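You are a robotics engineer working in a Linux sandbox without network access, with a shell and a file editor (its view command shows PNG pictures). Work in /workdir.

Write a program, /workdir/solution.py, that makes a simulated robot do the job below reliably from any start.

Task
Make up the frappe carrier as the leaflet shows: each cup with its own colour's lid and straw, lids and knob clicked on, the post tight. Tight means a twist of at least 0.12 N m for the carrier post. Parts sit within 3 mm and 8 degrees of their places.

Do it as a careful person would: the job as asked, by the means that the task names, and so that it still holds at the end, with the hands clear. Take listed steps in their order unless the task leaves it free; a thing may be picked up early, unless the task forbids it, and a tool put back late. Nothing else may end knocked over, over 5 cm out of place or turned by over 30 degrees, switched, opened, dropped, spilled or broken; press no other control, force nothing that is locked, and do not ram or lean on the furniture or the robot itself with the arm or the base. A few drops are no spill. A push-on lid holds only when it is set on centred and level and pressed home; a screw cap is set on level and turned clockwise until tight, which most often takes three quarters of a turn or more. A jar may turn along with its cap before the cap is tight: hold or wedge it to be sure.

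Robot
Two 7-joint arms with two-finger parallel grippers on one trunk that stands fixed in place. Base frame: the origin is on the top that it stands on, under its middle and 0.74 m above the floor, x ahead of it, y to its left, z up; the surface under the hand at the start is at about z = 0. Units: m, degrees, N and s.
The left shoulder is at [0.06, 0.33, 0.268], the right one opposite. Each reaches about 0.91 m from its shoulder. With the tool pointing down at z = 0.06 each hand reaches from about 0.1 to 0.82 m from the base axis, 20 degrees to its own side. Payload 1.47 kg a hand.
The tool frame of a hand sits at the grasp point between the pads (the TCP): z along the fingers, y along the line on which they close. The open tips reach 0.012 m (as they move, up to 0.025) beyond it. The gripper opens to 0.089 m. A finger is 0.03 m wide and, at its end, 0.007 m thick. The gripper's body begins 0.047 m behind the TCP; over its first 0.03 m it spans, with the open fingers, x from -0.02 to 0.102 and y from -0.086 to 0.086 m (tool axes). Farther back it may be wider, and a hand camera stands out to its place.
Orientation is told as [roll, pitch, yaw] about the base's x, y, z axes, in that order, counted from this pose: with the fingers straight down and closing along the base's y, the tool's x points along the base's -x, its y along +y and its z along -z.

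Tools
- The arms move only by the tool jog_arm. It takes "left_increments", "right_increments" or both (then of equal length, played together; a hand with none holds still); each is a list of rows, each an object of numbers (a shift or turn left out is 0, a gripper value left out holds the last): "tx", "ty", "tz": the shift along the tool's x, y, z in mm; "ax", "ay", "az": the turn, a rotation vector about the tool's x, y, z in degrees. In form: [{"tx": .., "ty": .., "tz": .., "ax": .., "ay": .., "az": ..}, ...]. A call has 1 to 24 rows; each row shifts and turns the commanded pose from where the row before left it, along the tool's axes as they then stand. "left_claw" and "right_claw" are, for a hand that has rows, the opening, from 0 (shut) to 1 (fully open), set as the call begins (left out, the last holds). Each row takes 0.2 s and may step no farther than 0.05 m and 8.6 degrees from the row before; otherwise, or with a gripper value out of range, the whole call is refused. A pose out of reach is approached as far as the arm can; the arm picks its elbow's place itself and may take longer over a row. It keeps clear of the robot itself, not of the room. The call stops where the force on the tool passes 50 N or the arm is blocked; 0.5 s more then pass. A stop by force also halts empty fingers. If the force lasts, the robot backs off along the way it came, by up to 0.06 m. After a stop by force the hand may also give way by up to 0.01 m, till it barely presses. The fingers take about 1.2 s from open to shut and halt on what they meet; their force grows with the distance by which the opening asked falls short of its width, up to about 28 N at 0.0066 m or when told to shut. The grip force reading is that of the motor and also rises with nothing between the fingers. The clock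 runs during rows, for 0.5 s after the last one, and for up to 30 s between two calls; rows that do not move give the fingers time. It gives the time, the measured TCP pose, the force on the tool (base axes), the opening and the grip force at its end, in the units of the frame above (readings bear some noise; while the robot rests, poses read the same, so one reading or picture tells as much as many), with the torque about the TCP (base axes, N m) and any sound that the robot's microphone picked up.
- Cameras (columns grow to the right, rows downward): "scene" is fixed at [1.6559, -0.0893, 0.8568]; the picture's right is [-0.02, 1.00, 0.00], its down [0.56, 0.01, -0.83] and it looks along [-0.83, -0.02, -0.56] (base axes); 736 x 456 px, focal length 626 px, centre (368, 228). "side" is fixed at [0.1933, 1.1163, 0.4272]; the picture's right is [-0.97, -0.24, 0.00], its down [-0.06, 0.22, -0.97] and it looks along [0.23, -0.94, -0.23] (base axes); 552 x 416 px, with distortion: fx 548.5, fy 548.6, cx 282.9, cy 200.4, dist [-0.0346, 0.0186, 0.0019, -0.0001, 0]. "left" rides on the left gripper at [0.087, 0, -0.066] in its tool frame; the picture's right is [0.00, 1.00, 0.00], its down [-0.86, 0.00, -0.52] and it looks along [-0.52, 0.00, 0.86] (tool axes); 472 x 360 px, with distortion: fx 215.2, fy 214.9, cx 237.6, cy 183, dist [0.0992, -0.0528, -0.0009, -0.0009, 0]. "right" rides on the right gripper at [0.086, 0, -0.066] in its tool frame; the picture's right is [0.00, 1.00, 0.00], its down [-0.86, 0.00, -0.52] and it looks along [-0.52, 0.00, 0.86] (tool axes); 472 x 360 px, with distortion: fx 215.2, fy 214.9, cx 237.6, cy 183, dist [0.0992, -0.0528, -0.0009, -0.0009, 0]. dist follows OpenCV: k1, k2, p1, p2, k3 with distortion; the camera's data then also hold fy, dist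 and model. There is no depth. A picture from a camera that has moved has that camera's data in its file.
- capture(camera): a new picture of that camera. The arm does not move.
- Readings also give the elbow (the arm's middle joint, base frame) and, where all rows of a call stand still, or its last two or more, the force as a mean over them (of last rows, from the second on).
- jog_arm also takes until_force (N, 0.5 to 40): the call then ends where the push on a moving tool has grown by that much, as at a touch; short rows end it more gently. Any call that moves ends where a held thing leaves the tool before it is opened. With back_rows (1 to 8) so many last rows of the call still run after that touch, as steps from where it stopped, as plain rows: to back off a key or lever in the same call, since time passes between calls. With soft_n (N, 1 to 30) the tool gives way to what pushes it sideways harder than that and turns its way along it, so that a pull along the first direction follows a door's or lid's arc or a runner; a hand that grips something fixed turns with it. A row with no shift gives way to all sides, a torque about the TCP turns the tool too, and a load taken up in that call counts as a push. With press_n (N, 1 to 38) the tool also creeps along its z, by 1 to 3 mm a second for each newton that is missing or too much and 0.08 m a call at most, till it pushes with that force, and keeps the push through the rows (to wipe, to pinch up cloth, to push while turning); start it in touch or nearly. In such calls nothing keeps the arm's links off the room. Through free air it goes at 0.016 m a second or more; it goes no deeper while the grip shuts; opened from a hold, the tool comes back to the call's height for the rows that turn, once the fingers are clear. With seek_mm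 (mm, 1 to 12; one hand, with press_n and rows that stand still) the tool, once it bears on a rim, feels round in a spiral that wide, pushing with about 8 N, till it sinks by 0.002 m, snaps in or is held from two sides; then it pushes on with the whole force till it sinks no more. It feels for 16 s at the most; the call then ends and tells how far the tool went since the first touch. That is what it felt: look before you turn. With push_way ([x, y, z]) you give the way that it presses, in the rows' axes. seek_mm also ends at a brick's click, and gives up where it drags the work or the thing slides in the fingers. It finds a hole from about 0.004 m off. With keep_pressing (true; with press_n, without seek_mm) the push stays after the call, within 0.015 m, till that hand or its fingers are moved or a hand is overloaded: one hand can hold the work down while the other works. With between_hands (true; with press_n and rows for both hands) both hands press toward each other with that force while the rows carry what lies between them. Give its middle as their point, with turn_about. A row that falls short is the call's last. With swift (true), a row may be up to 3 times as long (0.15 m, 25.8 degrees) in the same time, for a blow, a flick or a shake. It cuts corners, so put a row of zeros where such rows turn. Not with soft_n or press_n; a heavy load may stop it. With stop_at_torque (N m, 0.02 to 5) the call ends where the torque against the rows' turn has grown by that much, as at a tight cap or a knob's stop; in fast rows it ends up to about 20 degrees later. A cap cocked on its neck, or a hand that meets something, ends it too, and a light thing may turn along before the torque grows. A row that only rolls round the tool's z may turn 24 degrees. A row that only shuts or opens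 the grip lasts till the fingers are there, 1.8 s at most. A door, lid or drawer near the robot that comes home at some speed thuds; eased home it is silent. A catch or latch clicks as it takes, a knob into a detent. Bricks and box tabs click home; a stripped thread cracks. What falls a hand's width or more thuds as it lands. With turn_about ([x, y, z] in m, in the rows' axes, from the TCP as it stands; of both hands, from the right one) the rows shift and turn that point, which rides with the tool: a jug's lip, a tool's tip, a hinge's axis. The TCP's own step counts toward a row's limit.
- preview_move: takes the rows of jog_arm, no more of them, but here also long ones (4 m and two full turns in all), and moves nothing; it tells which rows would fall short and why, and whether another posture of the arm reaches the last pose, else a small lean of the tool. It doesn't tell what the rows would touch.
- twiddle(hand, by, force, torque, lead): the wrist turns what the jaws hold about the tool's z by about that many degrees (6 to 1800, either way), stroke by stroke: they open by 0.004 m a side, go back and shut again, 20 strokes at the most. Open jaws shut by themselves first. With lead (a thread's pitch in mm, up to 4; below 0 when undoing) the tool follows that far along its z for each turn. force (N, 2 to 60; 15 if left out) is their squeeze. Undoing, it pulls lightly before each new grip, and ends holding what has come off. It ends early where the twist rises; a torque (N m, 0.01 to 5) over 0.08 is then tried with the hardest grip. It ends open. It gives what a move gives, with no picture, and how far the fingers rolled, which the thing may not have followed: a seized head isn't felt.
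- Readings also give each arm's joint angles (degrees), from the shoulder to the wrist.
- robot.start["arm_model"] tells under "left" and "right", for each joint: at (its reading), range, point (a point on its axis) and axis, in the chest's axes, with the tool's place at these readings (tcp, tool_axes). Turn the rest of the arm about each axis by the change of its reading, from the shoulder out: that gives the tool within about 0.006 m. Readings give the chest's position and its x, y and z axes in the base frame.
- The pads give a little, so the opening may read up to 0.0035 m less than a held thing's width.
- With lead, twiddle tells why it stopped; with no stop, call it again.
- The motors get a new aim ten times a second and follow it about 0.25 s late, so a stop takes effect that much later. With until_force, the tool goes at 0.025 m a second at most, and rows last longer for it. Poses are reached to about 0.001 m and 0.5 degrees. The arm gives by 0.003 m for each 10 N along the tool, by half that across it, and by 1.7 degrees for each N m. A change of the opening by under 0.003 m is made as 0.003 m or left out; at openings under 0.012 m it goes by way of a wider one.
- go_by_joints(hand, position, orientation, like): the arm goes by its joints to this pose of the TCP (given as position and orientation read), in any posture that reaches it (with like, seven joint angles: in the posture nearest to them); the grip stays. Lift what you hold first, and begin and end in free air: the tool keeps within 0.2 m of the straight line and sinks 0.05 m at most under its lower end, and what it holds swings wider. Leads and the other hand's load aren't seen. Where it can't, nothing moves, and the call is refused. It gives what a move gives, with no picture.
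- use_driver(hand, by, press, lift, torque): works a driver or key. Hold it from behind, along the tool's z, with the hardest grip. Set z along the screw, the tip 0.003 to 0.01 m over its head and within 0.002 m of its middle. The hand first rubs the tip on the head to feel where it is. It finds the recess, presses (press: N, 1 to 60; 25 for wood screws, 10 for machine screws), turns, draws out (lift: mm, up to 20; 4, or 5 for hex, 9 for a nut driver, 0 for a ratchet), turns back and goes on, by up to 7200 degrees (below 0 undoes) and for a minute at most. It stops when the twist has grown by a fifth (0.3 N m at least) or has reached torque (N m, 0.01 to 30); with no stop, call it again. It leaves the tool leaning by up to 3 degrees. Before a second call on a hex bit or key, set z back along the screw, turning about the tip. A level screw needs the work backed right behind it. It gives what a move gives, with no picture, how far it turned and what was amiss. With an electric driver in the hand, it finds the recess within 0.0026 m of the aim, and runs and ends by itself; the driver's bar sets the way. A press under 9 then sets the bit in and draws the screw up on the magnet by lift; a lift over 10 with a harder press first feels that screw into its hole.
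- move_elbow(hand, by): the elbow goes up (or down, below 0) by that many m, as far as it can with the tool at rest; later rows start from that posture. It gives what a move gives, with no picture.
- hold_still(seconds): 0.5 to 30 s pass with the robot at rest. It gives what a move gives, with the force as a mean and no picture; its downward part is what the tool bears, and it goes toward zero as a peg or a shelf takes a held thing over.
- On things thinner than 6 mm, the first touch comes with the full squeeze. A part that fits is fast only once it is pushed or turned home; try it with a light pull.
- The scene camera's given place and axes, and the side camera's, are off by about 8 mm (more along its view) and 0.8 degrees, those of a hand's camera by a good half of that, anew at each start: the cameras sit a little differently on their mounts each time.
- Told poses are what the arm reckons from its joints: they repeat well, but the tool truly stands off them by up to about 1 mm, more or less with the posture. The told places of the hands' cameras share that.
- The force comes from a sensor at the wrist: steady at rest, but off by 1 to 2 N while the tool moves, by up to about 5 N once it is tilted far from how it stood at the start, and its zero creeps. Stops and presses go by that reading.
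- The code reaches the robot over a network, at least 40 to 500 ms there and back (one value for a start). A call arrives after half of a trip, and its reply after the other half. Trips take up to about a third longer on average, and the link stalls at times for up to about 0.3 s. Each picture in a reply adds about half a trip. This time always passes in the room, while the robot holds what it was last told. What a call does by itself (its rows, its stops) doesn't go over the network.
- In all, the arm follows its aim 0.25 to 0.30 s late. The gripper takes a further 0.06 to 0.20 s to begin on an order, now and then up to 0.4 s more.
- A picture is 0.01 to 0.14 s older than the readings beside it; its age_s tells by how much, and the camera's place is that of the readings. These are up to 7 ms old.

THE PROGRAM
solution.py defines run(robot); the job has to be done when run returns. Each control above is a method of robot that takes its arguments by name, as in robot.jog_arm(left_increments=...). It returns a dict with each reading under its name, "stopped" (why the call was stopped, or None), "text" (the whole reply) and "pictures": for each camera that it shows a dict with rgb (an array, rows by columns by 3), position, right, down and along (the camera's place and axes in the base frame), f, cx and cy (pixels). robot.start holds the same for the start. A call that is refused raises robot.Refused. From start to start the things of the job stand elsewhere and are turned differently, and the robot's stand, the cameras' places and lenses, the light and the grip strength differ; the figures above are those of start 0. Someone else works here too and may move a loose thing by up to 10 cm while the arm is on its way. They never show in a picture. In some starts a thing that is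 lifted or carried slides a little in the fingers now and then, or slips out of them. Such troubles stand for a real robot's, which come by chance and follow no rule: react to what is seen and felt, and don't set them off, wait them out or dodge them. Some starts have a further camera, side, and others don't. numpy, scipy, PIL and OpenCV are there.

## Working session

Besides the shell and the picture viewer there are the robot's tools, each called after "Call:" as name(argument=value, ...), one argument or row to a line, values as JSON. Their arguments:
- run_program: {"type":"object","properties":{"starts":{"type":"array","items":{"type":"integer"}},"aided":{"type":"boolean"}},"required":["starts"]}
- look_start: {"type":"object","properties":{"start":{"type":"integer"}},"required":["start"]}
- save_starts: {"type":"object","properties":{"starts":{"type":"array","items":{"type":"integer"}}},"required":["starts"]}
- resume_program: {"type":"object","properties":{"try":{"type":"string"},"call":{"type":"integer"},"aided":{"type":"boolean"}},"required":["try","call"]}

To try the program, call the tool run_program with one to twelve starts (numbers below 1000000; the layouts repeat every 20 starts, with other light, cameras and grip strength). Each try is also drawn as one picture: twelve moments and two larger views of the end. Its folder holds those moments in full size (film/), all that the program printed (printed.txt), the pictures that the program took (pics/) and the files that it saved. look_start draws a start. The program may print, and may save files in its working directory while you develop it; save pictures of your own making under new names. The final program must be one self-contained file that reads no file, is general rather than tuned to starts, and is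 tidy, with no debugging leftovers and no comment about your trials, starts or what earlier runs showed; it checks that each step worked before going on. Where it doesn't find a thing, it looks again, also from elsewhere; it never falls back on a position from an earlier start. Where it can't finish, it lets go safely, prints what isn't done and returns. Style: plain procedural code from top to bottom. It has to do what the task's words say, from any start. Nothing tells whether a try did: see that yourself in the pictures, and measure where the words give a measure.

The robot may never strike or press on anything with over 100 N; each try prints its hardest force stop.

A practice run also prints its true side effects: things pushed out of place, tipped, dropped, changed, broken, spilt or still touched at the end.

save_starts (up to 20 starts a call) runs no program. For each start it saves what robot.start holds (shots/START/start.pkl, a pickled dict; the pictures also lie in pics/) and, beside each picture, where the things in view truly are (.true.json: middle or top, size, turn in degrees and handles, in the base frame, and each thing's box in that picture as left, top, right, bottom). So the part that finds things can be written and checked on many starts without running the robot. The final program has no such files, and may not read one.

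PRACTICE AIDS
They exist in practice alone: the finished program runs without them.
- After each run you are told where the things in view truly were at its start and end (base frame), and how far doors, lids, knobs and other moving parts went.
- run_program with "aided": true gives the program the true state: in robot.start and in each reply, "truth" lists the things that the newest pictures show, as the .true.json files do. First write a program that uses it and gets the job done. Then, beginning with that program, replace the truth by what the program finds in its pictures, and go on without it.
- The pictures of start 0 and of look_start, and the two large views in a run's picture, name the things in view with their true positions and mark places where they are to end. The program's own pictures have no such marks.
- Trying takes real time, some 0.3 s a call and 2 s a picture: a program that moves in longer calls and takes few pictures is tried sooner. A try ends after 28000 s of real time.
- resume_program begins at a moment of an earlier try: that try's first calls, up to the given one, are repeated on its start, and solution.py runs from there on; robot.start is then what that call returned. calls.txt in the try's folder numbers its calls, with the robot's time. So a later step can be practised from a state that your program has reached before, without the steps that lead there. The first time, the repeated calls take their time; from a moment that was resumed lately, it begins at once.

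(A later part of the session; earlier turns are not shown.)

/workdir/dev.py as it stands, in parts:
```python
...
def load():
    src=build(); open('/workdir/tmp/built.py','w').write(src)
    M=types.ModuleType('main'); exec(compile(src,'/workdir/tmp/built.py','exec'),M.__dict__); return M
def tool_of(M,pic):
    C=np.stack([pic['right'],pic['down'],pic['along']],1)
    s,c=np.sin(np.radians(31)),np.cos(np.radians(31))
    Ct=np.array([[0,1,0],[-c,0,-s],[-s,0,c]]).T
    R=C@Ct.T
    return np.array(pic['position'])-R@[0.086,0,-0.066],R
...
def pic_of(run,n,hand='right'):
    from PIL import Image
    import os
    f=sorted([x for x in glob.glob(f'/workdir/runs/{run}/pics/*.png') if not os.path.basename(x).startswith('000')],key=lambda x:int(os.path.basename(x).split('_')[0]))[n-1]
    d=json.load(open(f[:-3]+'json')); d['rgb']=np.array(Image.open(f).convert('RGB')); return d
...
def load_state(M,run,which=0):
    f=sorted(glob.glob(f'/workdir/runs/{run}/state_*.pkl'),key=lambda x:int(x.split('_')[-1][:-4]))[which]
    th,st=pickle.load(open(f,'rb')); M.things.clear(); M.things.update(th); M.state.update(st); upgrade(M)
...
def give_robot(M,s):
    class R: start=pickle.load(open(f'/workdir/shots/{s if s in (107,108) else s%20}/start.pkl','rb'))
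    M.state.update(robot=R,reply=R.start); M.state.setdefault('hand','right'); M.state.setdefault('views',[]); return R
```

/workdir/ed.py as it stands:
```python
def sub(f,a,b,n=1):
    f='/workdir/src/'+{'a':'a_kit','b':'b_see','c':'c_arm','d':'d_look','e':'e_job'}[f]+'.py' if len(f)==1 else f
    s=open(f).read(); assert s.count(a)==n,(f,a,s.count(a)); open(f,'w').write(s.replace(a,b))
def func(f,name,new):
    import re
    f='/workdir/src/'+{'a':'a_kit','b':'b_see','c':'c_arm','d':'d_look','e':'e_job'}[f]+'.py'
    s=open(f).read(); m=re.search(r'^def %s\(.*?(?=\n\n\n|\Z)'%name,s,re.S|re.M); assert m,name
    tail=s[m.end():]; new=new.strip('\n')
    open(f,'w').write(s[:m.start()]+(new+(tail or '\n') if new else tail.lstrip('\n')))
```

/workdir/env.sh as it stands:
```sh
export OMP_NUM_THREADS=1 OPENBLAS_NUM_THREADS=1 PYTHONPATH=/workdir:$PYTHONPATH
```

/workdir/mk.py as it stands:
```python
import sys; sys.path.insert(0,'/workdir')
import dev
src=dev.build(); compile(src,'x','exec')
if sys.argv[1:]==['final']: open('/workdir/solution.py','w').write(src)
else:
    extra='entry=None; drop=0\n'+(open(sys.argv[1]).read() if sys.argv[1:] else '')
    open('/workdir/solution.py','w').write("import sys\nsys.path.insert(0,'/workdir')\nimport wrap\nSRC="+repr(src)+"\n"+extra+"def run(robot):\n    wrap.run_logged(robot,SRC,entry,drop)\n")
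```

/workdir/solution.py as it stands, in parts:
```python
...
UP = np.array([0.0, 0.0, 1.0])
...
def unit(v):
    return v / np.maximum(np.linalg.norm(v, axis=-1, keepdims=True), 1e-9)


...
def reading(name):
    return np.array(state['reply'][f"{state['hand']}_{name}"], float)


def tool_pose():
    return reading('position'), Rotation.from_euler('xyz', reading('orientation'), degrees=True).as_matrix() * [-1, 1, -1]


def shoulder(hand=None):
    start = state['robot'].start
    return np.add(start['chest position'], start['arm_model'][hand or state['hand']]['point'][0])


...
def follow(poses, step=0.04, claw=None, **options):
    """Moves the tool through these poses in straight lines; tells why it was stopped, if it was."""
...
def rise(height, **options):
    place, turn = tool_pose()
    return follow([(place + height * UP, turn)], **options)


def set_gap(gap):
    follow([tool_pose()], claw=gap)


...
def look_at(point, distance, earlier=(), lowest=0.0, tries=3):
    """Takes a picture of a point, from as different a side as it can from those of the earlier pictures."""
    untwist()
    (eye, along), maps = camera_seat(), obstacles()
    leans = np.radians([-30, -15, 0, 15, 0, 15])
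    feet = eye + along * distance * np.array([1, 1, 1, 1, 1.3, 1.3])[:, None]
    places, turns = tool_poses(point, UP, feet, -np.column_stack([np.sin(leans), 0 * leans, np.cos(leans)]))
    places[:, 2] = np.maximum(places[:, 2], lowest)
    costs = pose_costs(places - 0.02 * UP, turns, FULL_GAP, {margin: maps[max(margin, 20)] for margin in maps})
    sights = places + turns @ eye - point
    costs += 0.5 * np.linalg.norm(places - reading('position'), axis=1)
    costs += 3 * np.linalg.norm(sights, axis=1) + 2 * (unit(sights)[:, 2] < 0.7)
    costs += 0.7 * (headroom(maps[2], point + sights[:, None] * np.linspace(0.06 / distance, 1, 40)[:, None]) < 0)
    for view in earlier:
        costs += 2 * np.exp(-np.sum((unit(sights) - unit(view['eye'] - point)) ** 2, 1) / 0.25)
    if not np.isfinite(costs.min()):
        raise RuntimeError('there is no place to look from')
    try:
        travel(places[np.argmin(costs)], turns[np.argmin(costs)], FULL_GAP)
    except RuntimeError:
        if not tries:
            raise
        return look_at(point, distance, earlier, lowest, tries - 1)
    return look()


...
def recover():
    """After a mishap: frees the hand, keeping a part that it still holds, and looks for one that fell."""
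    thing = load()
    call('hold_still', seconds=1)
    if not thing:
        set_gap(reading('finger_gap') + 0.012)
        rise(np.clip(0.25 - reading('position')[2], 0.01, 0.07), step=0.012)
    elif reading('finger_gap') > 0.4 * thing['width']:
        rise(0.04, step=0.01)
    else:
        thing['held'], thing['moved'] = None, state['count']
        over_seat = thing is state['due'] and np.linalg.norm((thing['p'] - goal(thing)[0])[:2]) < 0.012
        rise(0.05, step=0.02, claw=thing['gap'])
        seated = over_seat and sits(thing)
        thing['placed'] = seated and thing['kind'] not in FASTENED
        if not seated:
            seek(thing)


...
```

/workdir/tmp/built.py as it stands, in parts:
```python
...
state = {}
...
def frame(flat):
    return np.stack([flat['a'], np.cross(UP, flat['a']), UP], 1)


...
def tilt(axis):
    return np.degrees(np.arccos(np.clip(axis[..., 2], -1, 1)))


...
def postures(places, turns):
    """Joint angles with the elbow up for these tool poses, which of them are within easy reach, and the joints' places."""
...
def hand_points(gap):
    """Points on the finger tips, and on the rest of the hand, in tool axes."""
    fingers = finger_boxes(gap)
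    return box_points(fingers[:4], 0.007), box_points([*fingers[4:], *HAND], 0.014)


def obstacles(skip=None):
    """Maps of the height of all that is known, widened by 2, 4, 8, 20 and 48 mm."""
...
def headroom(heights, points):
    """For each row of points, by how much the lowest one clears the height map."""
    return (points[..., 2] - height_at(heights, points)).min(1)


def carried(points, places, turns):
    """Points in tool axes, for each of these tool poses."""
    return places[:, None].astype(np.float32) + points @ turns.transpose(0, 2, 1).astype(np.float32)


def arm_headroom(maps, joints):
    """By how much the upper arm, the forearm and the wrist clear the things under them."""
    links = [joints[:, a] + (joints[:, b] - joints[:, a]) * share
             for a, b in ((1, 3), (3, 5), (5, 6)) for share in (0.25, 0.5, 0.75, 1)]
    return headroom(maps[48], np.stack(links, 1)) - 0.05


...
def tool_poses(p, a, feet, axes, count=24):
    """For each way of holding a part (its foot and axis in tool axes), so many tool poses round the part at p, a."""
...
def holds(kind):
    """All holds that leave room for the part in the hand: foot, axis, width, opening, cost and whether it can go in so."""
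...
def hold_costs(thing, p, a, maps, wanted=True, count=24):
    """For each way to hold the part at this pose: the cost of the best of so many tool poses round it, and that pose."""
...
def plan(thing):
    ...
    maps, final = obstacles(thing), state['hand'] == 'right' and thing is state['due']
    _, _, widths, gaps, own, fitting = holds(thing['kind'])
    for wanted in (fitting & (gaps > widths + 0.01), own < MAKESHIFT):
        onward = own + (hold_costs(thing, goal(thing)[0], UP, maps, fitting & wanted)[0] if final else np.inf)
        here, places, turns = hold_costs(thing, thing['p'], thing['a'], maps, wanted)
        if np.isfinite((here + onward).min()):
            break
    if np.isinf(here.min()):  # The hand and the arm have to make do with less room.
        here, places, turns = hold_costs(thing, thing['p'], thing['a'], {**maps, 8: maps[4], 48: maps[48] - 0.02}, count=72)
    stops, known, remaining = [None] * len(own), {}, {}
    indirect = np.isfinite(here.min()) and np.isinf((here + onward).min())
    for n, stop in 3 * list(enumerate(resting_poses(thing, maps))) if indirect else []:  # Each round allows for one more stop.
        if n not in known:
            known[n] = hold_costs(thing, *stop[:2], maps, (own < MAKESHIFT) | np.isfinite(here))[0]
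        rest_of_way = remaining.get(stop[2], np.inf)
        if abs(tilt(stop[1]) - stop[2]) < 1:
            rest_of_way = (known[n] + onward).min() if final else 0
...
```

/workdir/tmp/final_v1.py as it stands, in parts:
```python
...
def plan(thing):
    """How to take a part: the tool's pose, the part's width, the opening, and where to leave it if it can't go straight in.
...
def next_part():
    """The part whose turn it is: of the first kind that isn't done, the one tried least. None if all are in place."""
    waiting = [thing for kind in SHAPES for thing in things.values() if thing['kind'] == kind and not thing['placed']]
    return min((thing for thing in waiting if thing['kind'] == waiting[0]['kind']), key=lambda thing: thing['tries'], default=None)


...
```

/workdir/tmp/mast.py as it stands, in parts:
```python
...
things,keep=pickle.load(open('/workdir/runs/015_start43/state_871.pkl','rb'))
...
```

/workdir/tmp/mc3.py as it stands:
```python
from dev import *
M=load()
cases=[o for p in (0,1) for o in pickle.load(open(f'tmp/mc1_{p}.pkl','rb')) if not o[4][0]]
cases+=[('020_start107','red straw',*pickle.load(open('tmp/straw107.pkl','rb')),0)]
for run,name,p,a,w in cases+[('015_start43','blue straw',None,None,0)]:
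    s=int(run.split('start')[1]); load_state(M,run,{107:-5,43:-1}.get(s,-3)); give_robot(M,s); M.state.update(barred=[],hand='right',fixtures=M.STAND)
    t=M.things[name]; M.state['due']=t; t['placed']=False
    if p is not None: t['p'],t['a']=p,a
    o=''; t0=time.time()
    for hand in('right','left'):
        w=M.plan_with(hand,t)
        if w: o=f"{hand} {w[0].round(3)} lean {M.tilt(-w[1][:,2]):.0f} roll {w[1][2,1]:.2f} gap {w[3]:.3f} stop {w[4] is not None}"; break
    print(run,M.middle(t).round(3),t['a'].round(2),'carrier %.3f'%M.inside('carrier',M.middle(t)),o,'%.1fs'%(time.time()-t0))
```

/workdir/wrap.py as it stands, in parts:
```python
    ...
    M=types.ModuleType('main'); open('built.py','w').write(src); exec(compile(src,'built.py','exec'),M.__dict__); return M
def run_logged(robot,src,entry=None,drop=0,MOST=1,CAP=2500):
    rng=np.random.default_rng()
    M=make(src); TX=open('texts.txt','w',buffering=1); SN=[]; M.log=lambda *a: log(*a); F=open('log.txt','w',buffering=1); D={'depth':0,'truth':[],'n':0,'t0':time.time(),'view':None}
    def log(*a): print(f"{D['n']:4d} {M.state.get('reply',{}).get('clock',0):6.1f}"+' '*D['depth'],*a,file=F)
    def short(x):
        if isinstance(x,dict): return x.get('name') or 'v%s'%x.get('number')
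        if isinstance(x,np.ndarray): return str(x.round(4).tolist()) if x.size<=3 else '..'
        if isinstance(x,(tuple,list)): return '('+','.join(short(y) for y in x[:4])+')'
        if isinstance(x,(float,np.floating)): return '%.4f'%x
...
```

```bash
cd /workdir; . ./env.sh; cat > tmp/p7.py <<'E'
from dev import *
M=load()
for run,s,which,name in (('020_start107',107,-5,'red straw'),('015_start43',43,-1,'blue straw')):
    load_state(M,run,which); give_robot(M,s); M.state.update(barred=[],fixtures=M.STAND)
    t=M.things[name]
    if s==107: t['p'],t['a']=pickle.load(open('tmp/straw107.pkl','rb'))
    t.update(placed=False); M.state['due']=t; L=M.things['leaflet']
    print(run,t['p'],t['a'],'ends in leaflet frame',[((t['p']+k*t['a']-L['p'])@M.frame(L)).round(4) for k in (0,0.15)])
    for hand in('right','left')[:1+(s==43)]:
        M.state['hand']=hand; maps=M.obstacles(t); N=72
        feet,axes,w,gaps,own,fit=M.holds('straw')
        places,turns=M.tool_poses(t['p'],t['a'],feet,axes,N)
        ok=np.flatnonzero((turns[:,2,2]<0.04)&(np.abs(turns[:,2,1])<0.75))
        ht=np.zeros(len(ok)); hb=ht.copy()
        for g in np.unique(gaps):
            m=gaps[ok//N]==g; tips,body=M.hand_points(round(float(g),3))
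            ht[m]=M.headroom(maps[2],M.carried(tips,places[ok][m],turns[ok][m])); hb[m]=M.headroom(maps[4],M.carried(body,places[ok][m],turns[ok][m]))
        v=np.minimum(ht+0.001,hb-0.005); best=np.argsort(-v)[:400]; k=ok[best]
        joints,easy,pts=M.postures(places[k],turns[k]); room=M.arm_headroom(maps,pts); n=0
        for j,(b,i) in enumerate(zip(best,k)):
            if easy[j] or j<6:
                print(hand,'%.4f %.4f'%(ht[b],hb[b]),'lean %.0f roll %.2f'%(M.tilt(-turns[i][:,2]),turns[i][2,1]),places[i].round(3),'gap %.3f'%gaps[i//N],own[i//N].round(1),joints[j].round().astype(int).tolist(),easy[j],room[j].round(3)); n+=1
                if n>13: break
E
python3 tmp/p7.py; sed -n 1,40p tmp/mast.py
```

```text
020_start107 [ 0.4878 -0.3725  0.0045] [-0.9284  0.3715 -0.0079] ends in leaflet frame [array([ 0.0225, -0.0342,  0.0045]), array([0.1676, 0.0037, 0.0033])]
right -0.0013 0.0103 lean 45 roll -0.17 [ 0.483 -0.366  0.029] gap 0.015 2.8 [-7, 45, 0, 89, 4, 92, -162] False 0.076
right -0.0016 0.0082 lean 31 roll 0.17 [ 0.477 -0.363  0.03 ] gap 0.015 2.8 [-5, 32, 0, 108, 0, 72, 20] True 0.1
right -0.0016 0.0148 lean 31 roll -0.17 [ 0.477 -0.363  0.03 ] gap 0.015 2.8 [-5, 32, 0, 108, 0, 72, -160] False 0.1
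right -0.0016 0.0128 lean 22 roll -0.17 [ 0.473 -0.362  0.029] gap 0.015 2.8 [-3, 24, 0, 119, -3, 59, -157] False 0.11
right -0.0016 0.0128 lean 22 roll 0.17 [ 0.473 -0.362  0.029] gap 0.015 2.8 [-3, 24, 0, 119, -3, 59, 23] True 0.11
right -0.0016 0.0071 lean 18 roll -0.17 [ 0.485 -0.367  0.029] gap 0.015 2.8 [-4, 12, 0, 144, -49, 19, -118] True 0.094
right -0.0016 0.0071 lean 18 roll 0.17 [ 0.485 -0.367  0.029] gap 0.015 2.8 [-4, 12, 0, 144, -49, 19, 62] True 0.094
right -0.0003 0.0043 lean 30 roll 0.09 [ 0.476 -0.365  0.03 ] gap 0.015 2.8 [-7, 30, 0, 109, 3, 70, 15] True 0.102
right -0.0022 0.0082 lean 31 roll 0.17 [ 0.477 -0.363  0.03 ] gap 0.022 1.8 [-5, 32, 0, 108, 0, 72, 20] True 0.1
right -0.0022 0.0069 lean 22 roll 0.17 [ 0.473 -0.362  0.029] gap 0.022 1.8 [-3, 24, 0, 119, -3, 59, 23] True 0.11
right -0.0023 0.0037 lean 20 roll 0.09 [ 0.477 -0.366  0.027] gap 0.015 2.6 [-5, 24, 0, 120, 1, 57, 17] True 0.11
right -0.0028 0.0066 lean 34 roll 0.26 [ 0.48  -0.362  0.029] gap 0.015 2.8 [-1, 11, 0, 145, -93, 23, 106] True 0.102
right -0.0028 0.0059 lean 33 roll 0.26 [ 0.478 -0.361  0.029] gap 0.015 2.8 [-3, 33, 0, 106, -3, 74, 25] True 0.097
right -0.0029 0.0121 lean 15 roll -0.26 [ 0.479 -0.363  0.025] gap 0.015 2.2 [0, 16, 0, 134, -23, 38, -138] True 0.112
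015_start43 [0.077  0.0308 0.0036] [-0.0467 -0.9989 -0.0056] ends in leaflet frame [array([ 0.6008, -0.1611,  0.0036]), array([ 0.5129, -0.0396,  0.0027])]
right -0.0000 0.0295 lean 45 roll 0.00 [ 0.072 -0.085  0.028] gap 0.022 1.0 [87, -111, 0, 176, 0, 77, 0] False 0.162
right -0.0000 0.0295 lean 45 roll 0.00 [ 0.072 -0.085  0.028] gap 0.015 2.0 [87, -111, 0, 176, 0, 77, 0] False 0.162
right -0.0002 0.0294 lean 45 roll 0.00 [ 0.07  -0.113  0.028] gap 0.022 1.2 [87, -111, 0, 176, 0, 89, 0] False 0.162
right -0.0002 0.0294 lean 45 roll 0.00 [ 0.07  -0.113  0.028] gap 0.015 2.2 [87, -111, 0, 176, 0, 89, 0] False 0.162
right -0.0003 0.0153 lean 30 roll 0.00 [ 0.072 -0.078  0.029] gap 0.022 1.0 [87, -111, 0, 176, 0, 74, 0] False 0.162
right -0.0003 0.0175 lean 30 roll -0.00 [ 0.072 -0.078  0.029] gap 0.022 1.0 [87, -111, 0, 176, 0, 74, 180] False 0.162
right -0.0031 0.0324 lean 10 roll -0.17 [ 0.075 -0.099  0.024] gap 0.015 2.5 [83, -17, 0, 175, 25, 24, -28] True 0.122
right -0.0037 0.0318 lean 10 roll -0.17 [ 0.075 -0.099  0.024] gap 0.022 1.5 [83, -17, 0, 175, 25, 24, -28] True 0.122
right -0.0042 0.0120 lean 15 roll 0.26 [ 0.077 -0.079  0.024] gap 0.015 1.5 [80, -11, 0, 170, 35, 27, 141] True 0.119
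right -0.0042 0.0120 lean 15 roll -0.26 [ 0.077 -0.079  0.024] gap 0.015 1.5 [80, -11, 0, 170, 35, 27, -39] True 0.119
right -0.0044 0.0274 lean 15 roll 0.26 [ 0.077 -0.099  0.024] gap 0.015 2.5 [79, -15, 0, 174, 34, 27, 141] True 0.119
right -0.0044 0.0274 lean 15 roll -0.26 [ 0.077 -0.099  0.024] gap 0.015 2.5 [79, -15, 0, 174, 34, 27, -39] True 0.119
right -0.0044 0.0274 lean 15 roll 0.26 [ 0.076 -0.107  0.024] gap 0.015 2.2 [79, -17, 0, 175, 34, 28, 141] True 0.119
right -0.0044 0.0274 lean 15 roll -0.26 [ 0.076 -0.107  0.024] gap 0.015 2.2 [79, -17, 0, 175, 34, 28, -39] True 0.119
left -0.0003 0.0153 lean 30 roll 0.00 [ 0.072 -0.078  0.029] gap 0.022 1.0 [89, 30, 0, 111, -2, 69, 178] False -0.561
left -0.0003 0.0153 lean 30 roll 0.00 [ 0.072 -0.078  0.029] gap 0.015 2.0 [89, 30, 0, 111, -2, 69, 178] False -0.561
left -0.0017 0.0159 lean 16 roll 0.09 [ 0.074 -0.071  0.028] gap 0.015 2.0 [87, 19, 0, 128, 4, 49, -10] True 0.121
left -0.0018 0.0370 lean 5 roll 0.09 [ 0.072 -0.107  0.024] gap 0.015 2.2 [87, 16, 0, 135, 10, 30, -14] True 0.098
left -0.0019 0.0045 lean 16 roll -0.09 [ 0.073 -0.099  0.027] gap 0.015 2.5 [87, 23, 0, 122, 4, 51, 170] False 0.121
left -0.0021 0.0368 lean 5 roll 0.09 [ 0.072 -0.107  0.024] gap 0.022 1.2 [87, 16, 0, 135, 10, 30, -14] True 0.098
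left -0.0018 0.0036 lean 5 roll 0.09 [ 0.073 -0.099  0.025] gap 0.015 2.5 [87, 15, 0, 137, 10, 29, -15] True 0.073
left -0.0021 0.0036 lean 5 roll 0.09 [ 0.073 -0.099  0.025] gap 0.022 1.5 [87, 15, 0, 137, 10, 29, -15] True 0.073
left -0.0030 0.0056 lean 10 roll 0.17 [ 0.076 -0.079  0.024] gap 0.015 1.5 [85, 13, 0, 140, 20, 31, -25] True 0.073
left -0.0030 0.0309 lean 18 roll 0.17 [ 0.076 -0.072  0.027] gap 0.015 2.0 [84, 19, 0, 127, 9, 51, -17] True 0.12
left -0.0031 0.0324 lean 10 roll 0.17 [ 0.075 -0.099  0.024] gap 0.015 2.5 [85, 16, 0, 135, 19, 32, -24] True 0.098
left -0.0031 0.0323 lean 10 roll 0.17 [ 0.074 -0.107  0.024] gap 0.015 2.2 [85, 17, 0, 134, 19, 32, -23] True 0.122
left -0.0036 0.0056 lean 10 roll 0.17 [ 0.076 -0.079  0.024] gap 0.022 0.5 [85, 13, 0, 140, 20, 31, -25] True 0.073
left -0.0036 0.0303 lean 18 roll 0.17 [ 0.076 -0.072  0.027] gap 0.022 1.0 [84, 19, 0, 127, 9, 51, -17] True 0.12
import sys,glob
from dev import *
M=load()
class R: pass
r=R(); r.start=pickle.load(open(sorted(glob.glob('/workdir/shots/*/start.pkl'))[0],'rb'))
things,keep=pickle.load(open('/workdir/runs/015_start43/state_871.pkl','rb'))
M.things.update(things); M.state.update(keep); M.state.update(robot=r,reply=r.start,views=[],barred=[]); upgrade(M)
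t=M.things['blue straw']; print(t['p'],t['a'])
for hand in('right','left'):
    M.state['hand']=hand; maps=M.obstacles(t)
    feet,axes,w,gaps,own,fit=M.holds('straw')
    places,turns=M.tool_poses(t['p'],t['a'],feet,axes)
    ok=np.flatnonzero((turns[:,2,2]<0.04)&(np.abs(turns[:,2,1])<0.75)); c=np.zeros(5,int); rows=[]
    joints,easy,pts=M.postures(places[ok],turns[ok]); room=M.arm_headroom(maps,pts)
    for j,i in enumerate(ok):
        tips,body=M.hand_points(round(float(gaps[i//24]),3))
        ht=M.headroom(maps[2],M.carried(tips,places[i:i+1],turns[i:i+1]))[0]; hb=M.headroom(maps[4],M.carried(body,places[i:i+1],turns[i:i+1]))[0]
        c+=[1,ht>=-0.001,ht>=-0.001 and hb>=0.005,ht>=-0.001 and hb>=0.005 and easy[j],ht>=-0.001 and hb>=0.005 and easy[j] and room[j]>-0.02]
        if ht>=-0.001 and hb>=0.005: rows.append((round(float(M.tilt(-turns[i][:,2]))),places[i].round(3).tolist(),joints[j].round().astype(int).tolist(),easy[j],round(room[j],3)))
    print(hand,c); [print(x) for x in sorted(rows)[::max(1,len(rows)//12)]]
    print(M.plan(t) is not None)
```

```bash
cd /workdir; . ./env.sh; python3 - <<'E'
from ed import *
sub('e',"""        here, places, turns = hold_costs(thing, thing['p'], thing['a'], {**maps, 8: maps[4], 48: maps[48] - 0.02}, count=72)""",
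"""        tight = {**maps, 2: maps[2] - 0.001, 8: maps[4], 48: maps[48] - 0.02}
        here, places, turns = hold_costs(thing, thing['p'], thing['a'], tight, count=72)""")
E
python3 tmp/mc3.py; python3 - <<'E'
from dev import *
M=load(); calls=[l.split() for l in open('runs/018_start108/calls.txt')]; k=0; o=[]
for c in calls[:420]:
    if c[3]=='capture':
        k+=1; p=pic_of('018_start108',k)
        if int(c[0])>150:
            P,R=tool_of(M,p); print(' '.join(o),'|',c[0],c[1],'k',k,P.round(3),'lean %.0f head %.0f'%(M.tilt(-R[:,2]),np.degrees(np.arctan2(R[1,0],R[0,0]))))
        o=[]
    else: o.append(c[3][:2])
E
```

```text
017_start61 [0.131 0.101 0.012] [ 0.89 -0.46  0.  ] carrier -0.220 right [0.077 0.132 0.033] lean 5 roll 0.09 gap 0.022 stop True 2.7s
017_start64 [ 0.357 -0.036  0.012] [0.64 0.77 0.  ] carrier -0.011  2.6s
017_start64 [0.17  0.086 0.012] [ 0.24 -0.97  0.  ] carrier -0.229 right [0.189 0.017 0.033] lean 5 roll 0.09 gap 0.022 stop False 2.0s
017_start78 [0.463 0.007 0.012] [ 0.79 -0.61  0.  ] carrier -0.014  2.5s
017_start62 [0.394 0.007 0.012] [0.6 0.8 0. ] carrier -0.016 right [0.432 0.057 0.033] lean 0 roll -0.00 gap 0.022 stop False 1.7s
017_start62 [0.12  0.067 0.004] [-0.73  0.68  0.  ] carrier -0.252 right [0.07  0.114 0.029] lean 20 roll -0.00 gap 0.022 stop True 1.5s
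017_start66 [0.048 0.239 0.004] [0.83 0.55 0.  ] carrier -0.428  2.8s
017_start73 [ 0.136 -0.201  0.004] [-0.15 -0.99  0.  ] carrier -0.244 right [ 0.14  -0.172  0.029] lean 20 roll -0.00 gap 0.022 stop True 1.8s
017_start73 [ 0.346 -0.071  0.012] [ 0.62 -0.79  0.  ] carrier -0.004 right [ 0.324 -0.043  0.033] lean 0 roll -0.00 gap 0.022 stop True 1.6s
017_start73 [ 0.384 -0.016  0.012] [-0.7  -0.71  0.  ] carrier -0.006  2.4s
017_start75 [ 0.383 -0.103  0.012] [ 0.7  -0.72  0.  ] carrier -0.005  2.3s
017_start77 [ 0.131 -0.165  0.004] [-0.96 -0.27  0.  ] carrier -0.177 right [ 0.125 -0.166  0.029] lean 20 roll -0.00 gap 0.022 stop True 1.6s
017_start77 [ 0.197 -0.231  0.004] [ 0.98 -0.22  0.  ] carrier -0.176 right [ 0.223 -0.237  0.028] lean 15 roll -0.00 gap 0.022 stop True 1.9s
017_start77 [0.116 0.199 0.008] [0.99 0.1  0.  ] carrier -0.349 right [0.15  0.203 0.034] lean 30 roll -0.00 gap 0.022 stop True 1.7s
017_start79 [0.112 0.177 0.012] [0.29 0.96 0.  ] carrier -0.286  2.9s
020_start107 [ 0.418 -0.345  0.004] [-0.93  0.37 -0.01] carrier -0.153 right [ 0.485 -0.367  0.029] lean 18 roll 0.17 gap 0.015 stop True 2.0s
015_start43 [ 0.073 -0.044  0.003] [-0.05 -1.   -0.01] carrier -0.206 left [ 0.074 -0.071  0.028] lean 16 roll 0.09 gap 0.015 stop True 2.9s
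jo jo | 153 522.4 k 42 [0.46  0.136 0.115] lean 1 head -75
jo jo | 156 540.9 k 43 [0.529 0.09  0.091] lean 15 head 136
jo jo jo jo jo jo ho jo jo jo | 167 565.5 k 44 [0.506 0.121 0.118] lean 1 head 15
jo | 169 571.3 k 45 [0.478 0.127 0.117] lean 0 head 135
jo jo | 172 582.7 k 46 [0.496 0.099 0.118] lean 1 head -75
jo jo | 175 601.0 k 47 [0.551 0.069 0.09 ] lean 15 head 136
jo jo jo jo jo jo ho jo jo jo | 186 626.0 k 48 [0.53  0.098 0.118] lean 0 head 15
jo | 188 631.9 k 49 [0.499 0.105 0.118] lean 0 head 135
jo jo | 191 643.8 k 50 [0.513 0.077 0.117] lean 1 head -90
jo | 193 656.6 k 51 [0.495 0.122 0.094] lean 33 head -36
jo jo jo jo jo jo ho jo jo jo jo | 205 682.1 k 52 [0.495 0.126 0.116] lean 0 head 60
jo | 207 687.9 k 53 [0.497 0.096 0.117] lean 0 head -60
jo jo mo | 211 701.3 k 54 [0.472 0.114 0.116] lean 1 head 165
jo | 213 714.0 k 55 [0.557 0.06  0.088] lean 15 head 136
jo jo jo jo jo jo jo | 221 734.3 k 56 [0.534 0.092 0.116] lean 0 head 15
jo | 223 741.0 k 57 [0.503 0.09  0.117] lean 1 head 165
jo jo | 226 753.0 k 58 [0.524 0.07  0.116] lean 0 head -75
jo jo | 229 771.3 k 59 [0.571 0.048 0.088] lean 14 head 136
jo jo jo jo jo jo ho jo jo jo | 240 796.1 k 60 [0.553 0.075 0.117] lean 1 head 15
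jo | 242 802.6 k 61 [0.519 0.074 0.116] lean 0 head 165
jo jo | 245 814.6 k 62 [0.541 0.053 0.117] lean 0 head -75
jo jo jo | 249 830.3 k 63 [0.573 0.029 0.105] lean 41 head 121
jo jo jo jo jo jo ho jo jo jo jo jo | 262 857.8 k 64 [0.553 0.063 0.135] lean 1 head -0
jo | 264 863.2 k 65 [0.532 0.077 0.134] lean 1 head 105
jo jo | 267 874.0 k 66 [0.538 0.044 0.135] lean 0 head -90
jo jo | 270 885.6 k 67 [0.571 0.027 0.108] lean 33 head -53
jo jo jo jo jo jo ho jo jo jo jo jo jo jo jo jo jo jo jo jo jo jo jo jo jo jo jo jo jo jo jo jo jo ho jo jo jo | 308 957.0 k 68 [ 0.588 -0.185  0.277] lean 0 head -30
jo | 310 961.4 k 69 [ 0.356 -0.313  0.276] lean 1 head -45
jo | 312 966.5 k 70 [ 0.704 -0.41   0.232] lean 1 head -75
jo jo | 315 976.4 k 71 [ 0.678 -0.18   0.229] lean 15 head 90
jo | 317 982.1 k 72 [0.28  0.097 0.241] lean 15 head 90
jo jo mo | 321 993.1 k 73 [ 0.321 -0.068  0.23 ] lean 15 head -75
jo jo | 324 1015.9 k 74 [ 0.71  -0.62   0.121] lean 15 head -30
jo | 326 1023.1 k 75 [ 0.696 -0.586  0.17 ] lean 1 head 120
jo jo | 329 1034.5 k 76 [ 0.721 -0.616  0.12 ] lean 15 head -90
ho jo jo jo | 334 1065.2 k 77 [ 0.569 -0.21   0.275] lean 0 head -45
jo | 336 1069.2 k 78 [ 0.357 -0.312  0.276] lean 1 head -45
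jo | 338 1074.3 k 79 [ 0.703 -0.412  0.23 ] lean 0 head -75
jo jo | 341 1084.2 k 80 [ 0.677 -0.179  0.23 ] lean 15 head 90
jo | 343 1089.8 k 81 [0.281 0.097 0.24 ] lean 15 head 90
jo | 345 1096.8 k 82 [0.422 0.034 0.23 ] lean 15 head -15
jo jo | 348 1118.1 k 83 [ 0.674 -0.66   0.119] lean 15 head -15
jo | 350 1123.7 k 84 [ 0.678 -0.648  0.119] lean 0 head 105
jo jo | 353 1134.5 k 85 [ 0.688 -0.653  0.12 ] lean 15 head -105
jo | 355 1160.9 k 86 [ 0.563 -0.088  0.141] lean 1 head -15
jo | 357 1167.1 k 87 [ 0.537 -0.071  0.141] lean 0 head 120
jo jo | 360 1179.0 k 88 [ 0.543 -0.101  0.141] lean 1 head -105
jo jo | 363 1199.3 k 89 [ 0.551 -0.071  0.11 ] lean 29 head 27
jo jo jo jo | 368 1208.7 k 90 [ 0.55  -0.07   0.051] lean 29 head 27
jo jo jo jo jo jo | 375 1226.0 k 91 [ 0.641 -0.229  0.117] lean 74 head -89
jo jo jo jo jo jo jo | 383 1246.3 k 92 [ 0.64  -0.249  0.205] lean 1 head 15
jo jo jo jo | 388 1255.4 k 93 [ 0.639 -0.246  0.145] lean 0 head 15
jo jo jo | 392 1266.2 k 94 [ 0.47  -0.139  0.19 ] lean 1 head 15
jo jo jo jo jo jo jo tw tw jo jo | 404 1368.5 k 95 [ 0.469 -0.138  0.224] lean 0 head -47
jo jo | 407 1383.3 k 96 [0.198 0.002 0.104] lean 10 head -179
jo jo jo jo | 412 1391.8 k 97 [0.198 0.003 0.045] lean 11 head -179
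jo jo jo jo | 417 1406.8 k 98 [ 0.468 -0.127  0.262] lean 10 head 105
```

```bash
cd /workdir; . ./env.sh; python3 - <<'E'
from ed import *
sub('c','''def set_gap(gap):''','''def back_off(height):
    """Takes the hand up; where the arm is stretched out too far for that, also a little toward the shoulder."""
    place, turn = tool_pose()
    if rise(height, step=0.012):
        follow([(place + height * UP + 0.03 * unit((shoulder() - place) * [1, 1, 0]), turn)], step=0.005, until_force=5)


def set_gap(gap):''')
sub('d','''            raise
        return look_at(''','''            raise
        back_off(0.02)
        return look_at(''')
sub('e',"rise(np.clip(0.25 - reading('position')[2], 0.01, 0.07), step=0.012)","back_off(np.clip(0.25 - reading('position')[2], 0.02, 0.07))")
sub('e',"        rise(0.04, step=0.01)\n","        back_off(0.04)\n")
E
cat tmp/e6.py; cat > tmp/e8.py <<'E'
drop={'straw':0.45,'else':0.13,'force':0.25}
E
python3 mk.py tmp/e8.py; sed -i 's/CAP=2500/CAP=2600/' wrap.py
```

```text
def entry(M,robot):
    import os, numpy as np
    s=int(os.getcwd().split('start')[-1])
    c={0:('red','green'),3:('yellow','blue'),9:('blue','red'),11:('green','yellow')}[s]
    order=[c[0]+' cup',c[0]+' lid',c[1]+' cup',c[1]+' lid']
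    M.next_part=lambda: next((M.things[n] for n in order if not M.things[n]['placed'] and M.things[n]['tries']<2 or M.things[n] is M.state.get('due') and not M.things[n]['placed'] and M.state['reply']['clock']<800 and M.things[n]['tries']<3),None) if M.state['reply']['clock']<800 else None
    tk=M.take
    def take(t):
        stop=tk(t)
        if t['kind']=='lid' and t.get('flips',0)<2 and M.tilt(t['a'])<20 and not t.get('was_over'):
            t['flips']=t.get('flips',0)+1
            for spot in M.free_spots(t,M.obstacles()):
                tw=np.arctan2(*(M.shoulder()[:2]-spot)[::-1])
                for d in (0,60,-60,120,-120,180):
                    a=M.leaning(62,tw+np.radians(d))
                    if M.carry(t,np.r_[spot,0.05],a,0.01):
                        M.let_go(t); M.log('TESTDROP'); M.seek(t)
                        if M.tilt(t['a'])>90: t['was_over']=True; M.log('UPSIDE DOWN')
                        raise RuntimeError('test drop')
        return stop
    M.take=take
    br=M.bring
    def bring(t):
        try: br(t)
        except TypeError: pass
    M.bring=bring
    M.run(robot)
```

```bash
cd /workdir; . ./env.sh; cat > tmp/p8.py <<'E'
from dev import *
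A=load(); B=types.ModuleType('main'); exec(compile(open('/workdir/tmp/final_v1.py').read(),'v1','exec'),B.__dict__)
for run in ('017_start61','017_start74'):
    for which in (0,1,2,6,8,12,14,16,17,18,19):
        o=[]
        for M in (A,B):
            load_state(M,run,which); give_robot(M,int(run[-2:])); M.state.update(barred=[],hand='right'); t=M.next_part()
            if not t or t['p'] is None: continue
            M.state['due']=t; t0=time.time(); w=M.plan(t); o.append((w[0].round(4).tolist(),w[3],w[4] is not None) if w else None); dt=time.time()-t0
        if o: print(run,which,t['name'],o[0]==o[1] or o,'%.1f'%dt)
print(len(A.holds('straw')[0]))
E
python3 tmp/p8.py
```

```text
017_start61 0 post True 1.4
017_start61 1 knob True 0.5
017_start61 2 milk pot 1 True 1.0
017_start61 6 sugar tin True 1.0
017_start61 8 red cup True 0.9
017_start61 12 red lid True 0.5
017_start61 14 green lid True 0.2
017_start61 16 red straw True 1.5
017_start61 17 yellow straw True 1.0
017_start61 18 green straw True 0.9
017_start61 19 blue straw True 1.0
017_start74 0 post True 1.1
017_start74 1 knob True 0.3
017_start74 2 milk pot 1 True 0.8
017_start74 6 sugar tin True 0.6
017_start74 8 red cup True 0.7
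017_start74 12 red lid True 0.2
017_start74 14 blue lid True 0.3
017_start74 16 blue lid True 0.2
017_start74 17 red straw True 0.7
017_start74 18 yellow straw True 1.2
017_start74 19 green straw True 0.9
1324
```

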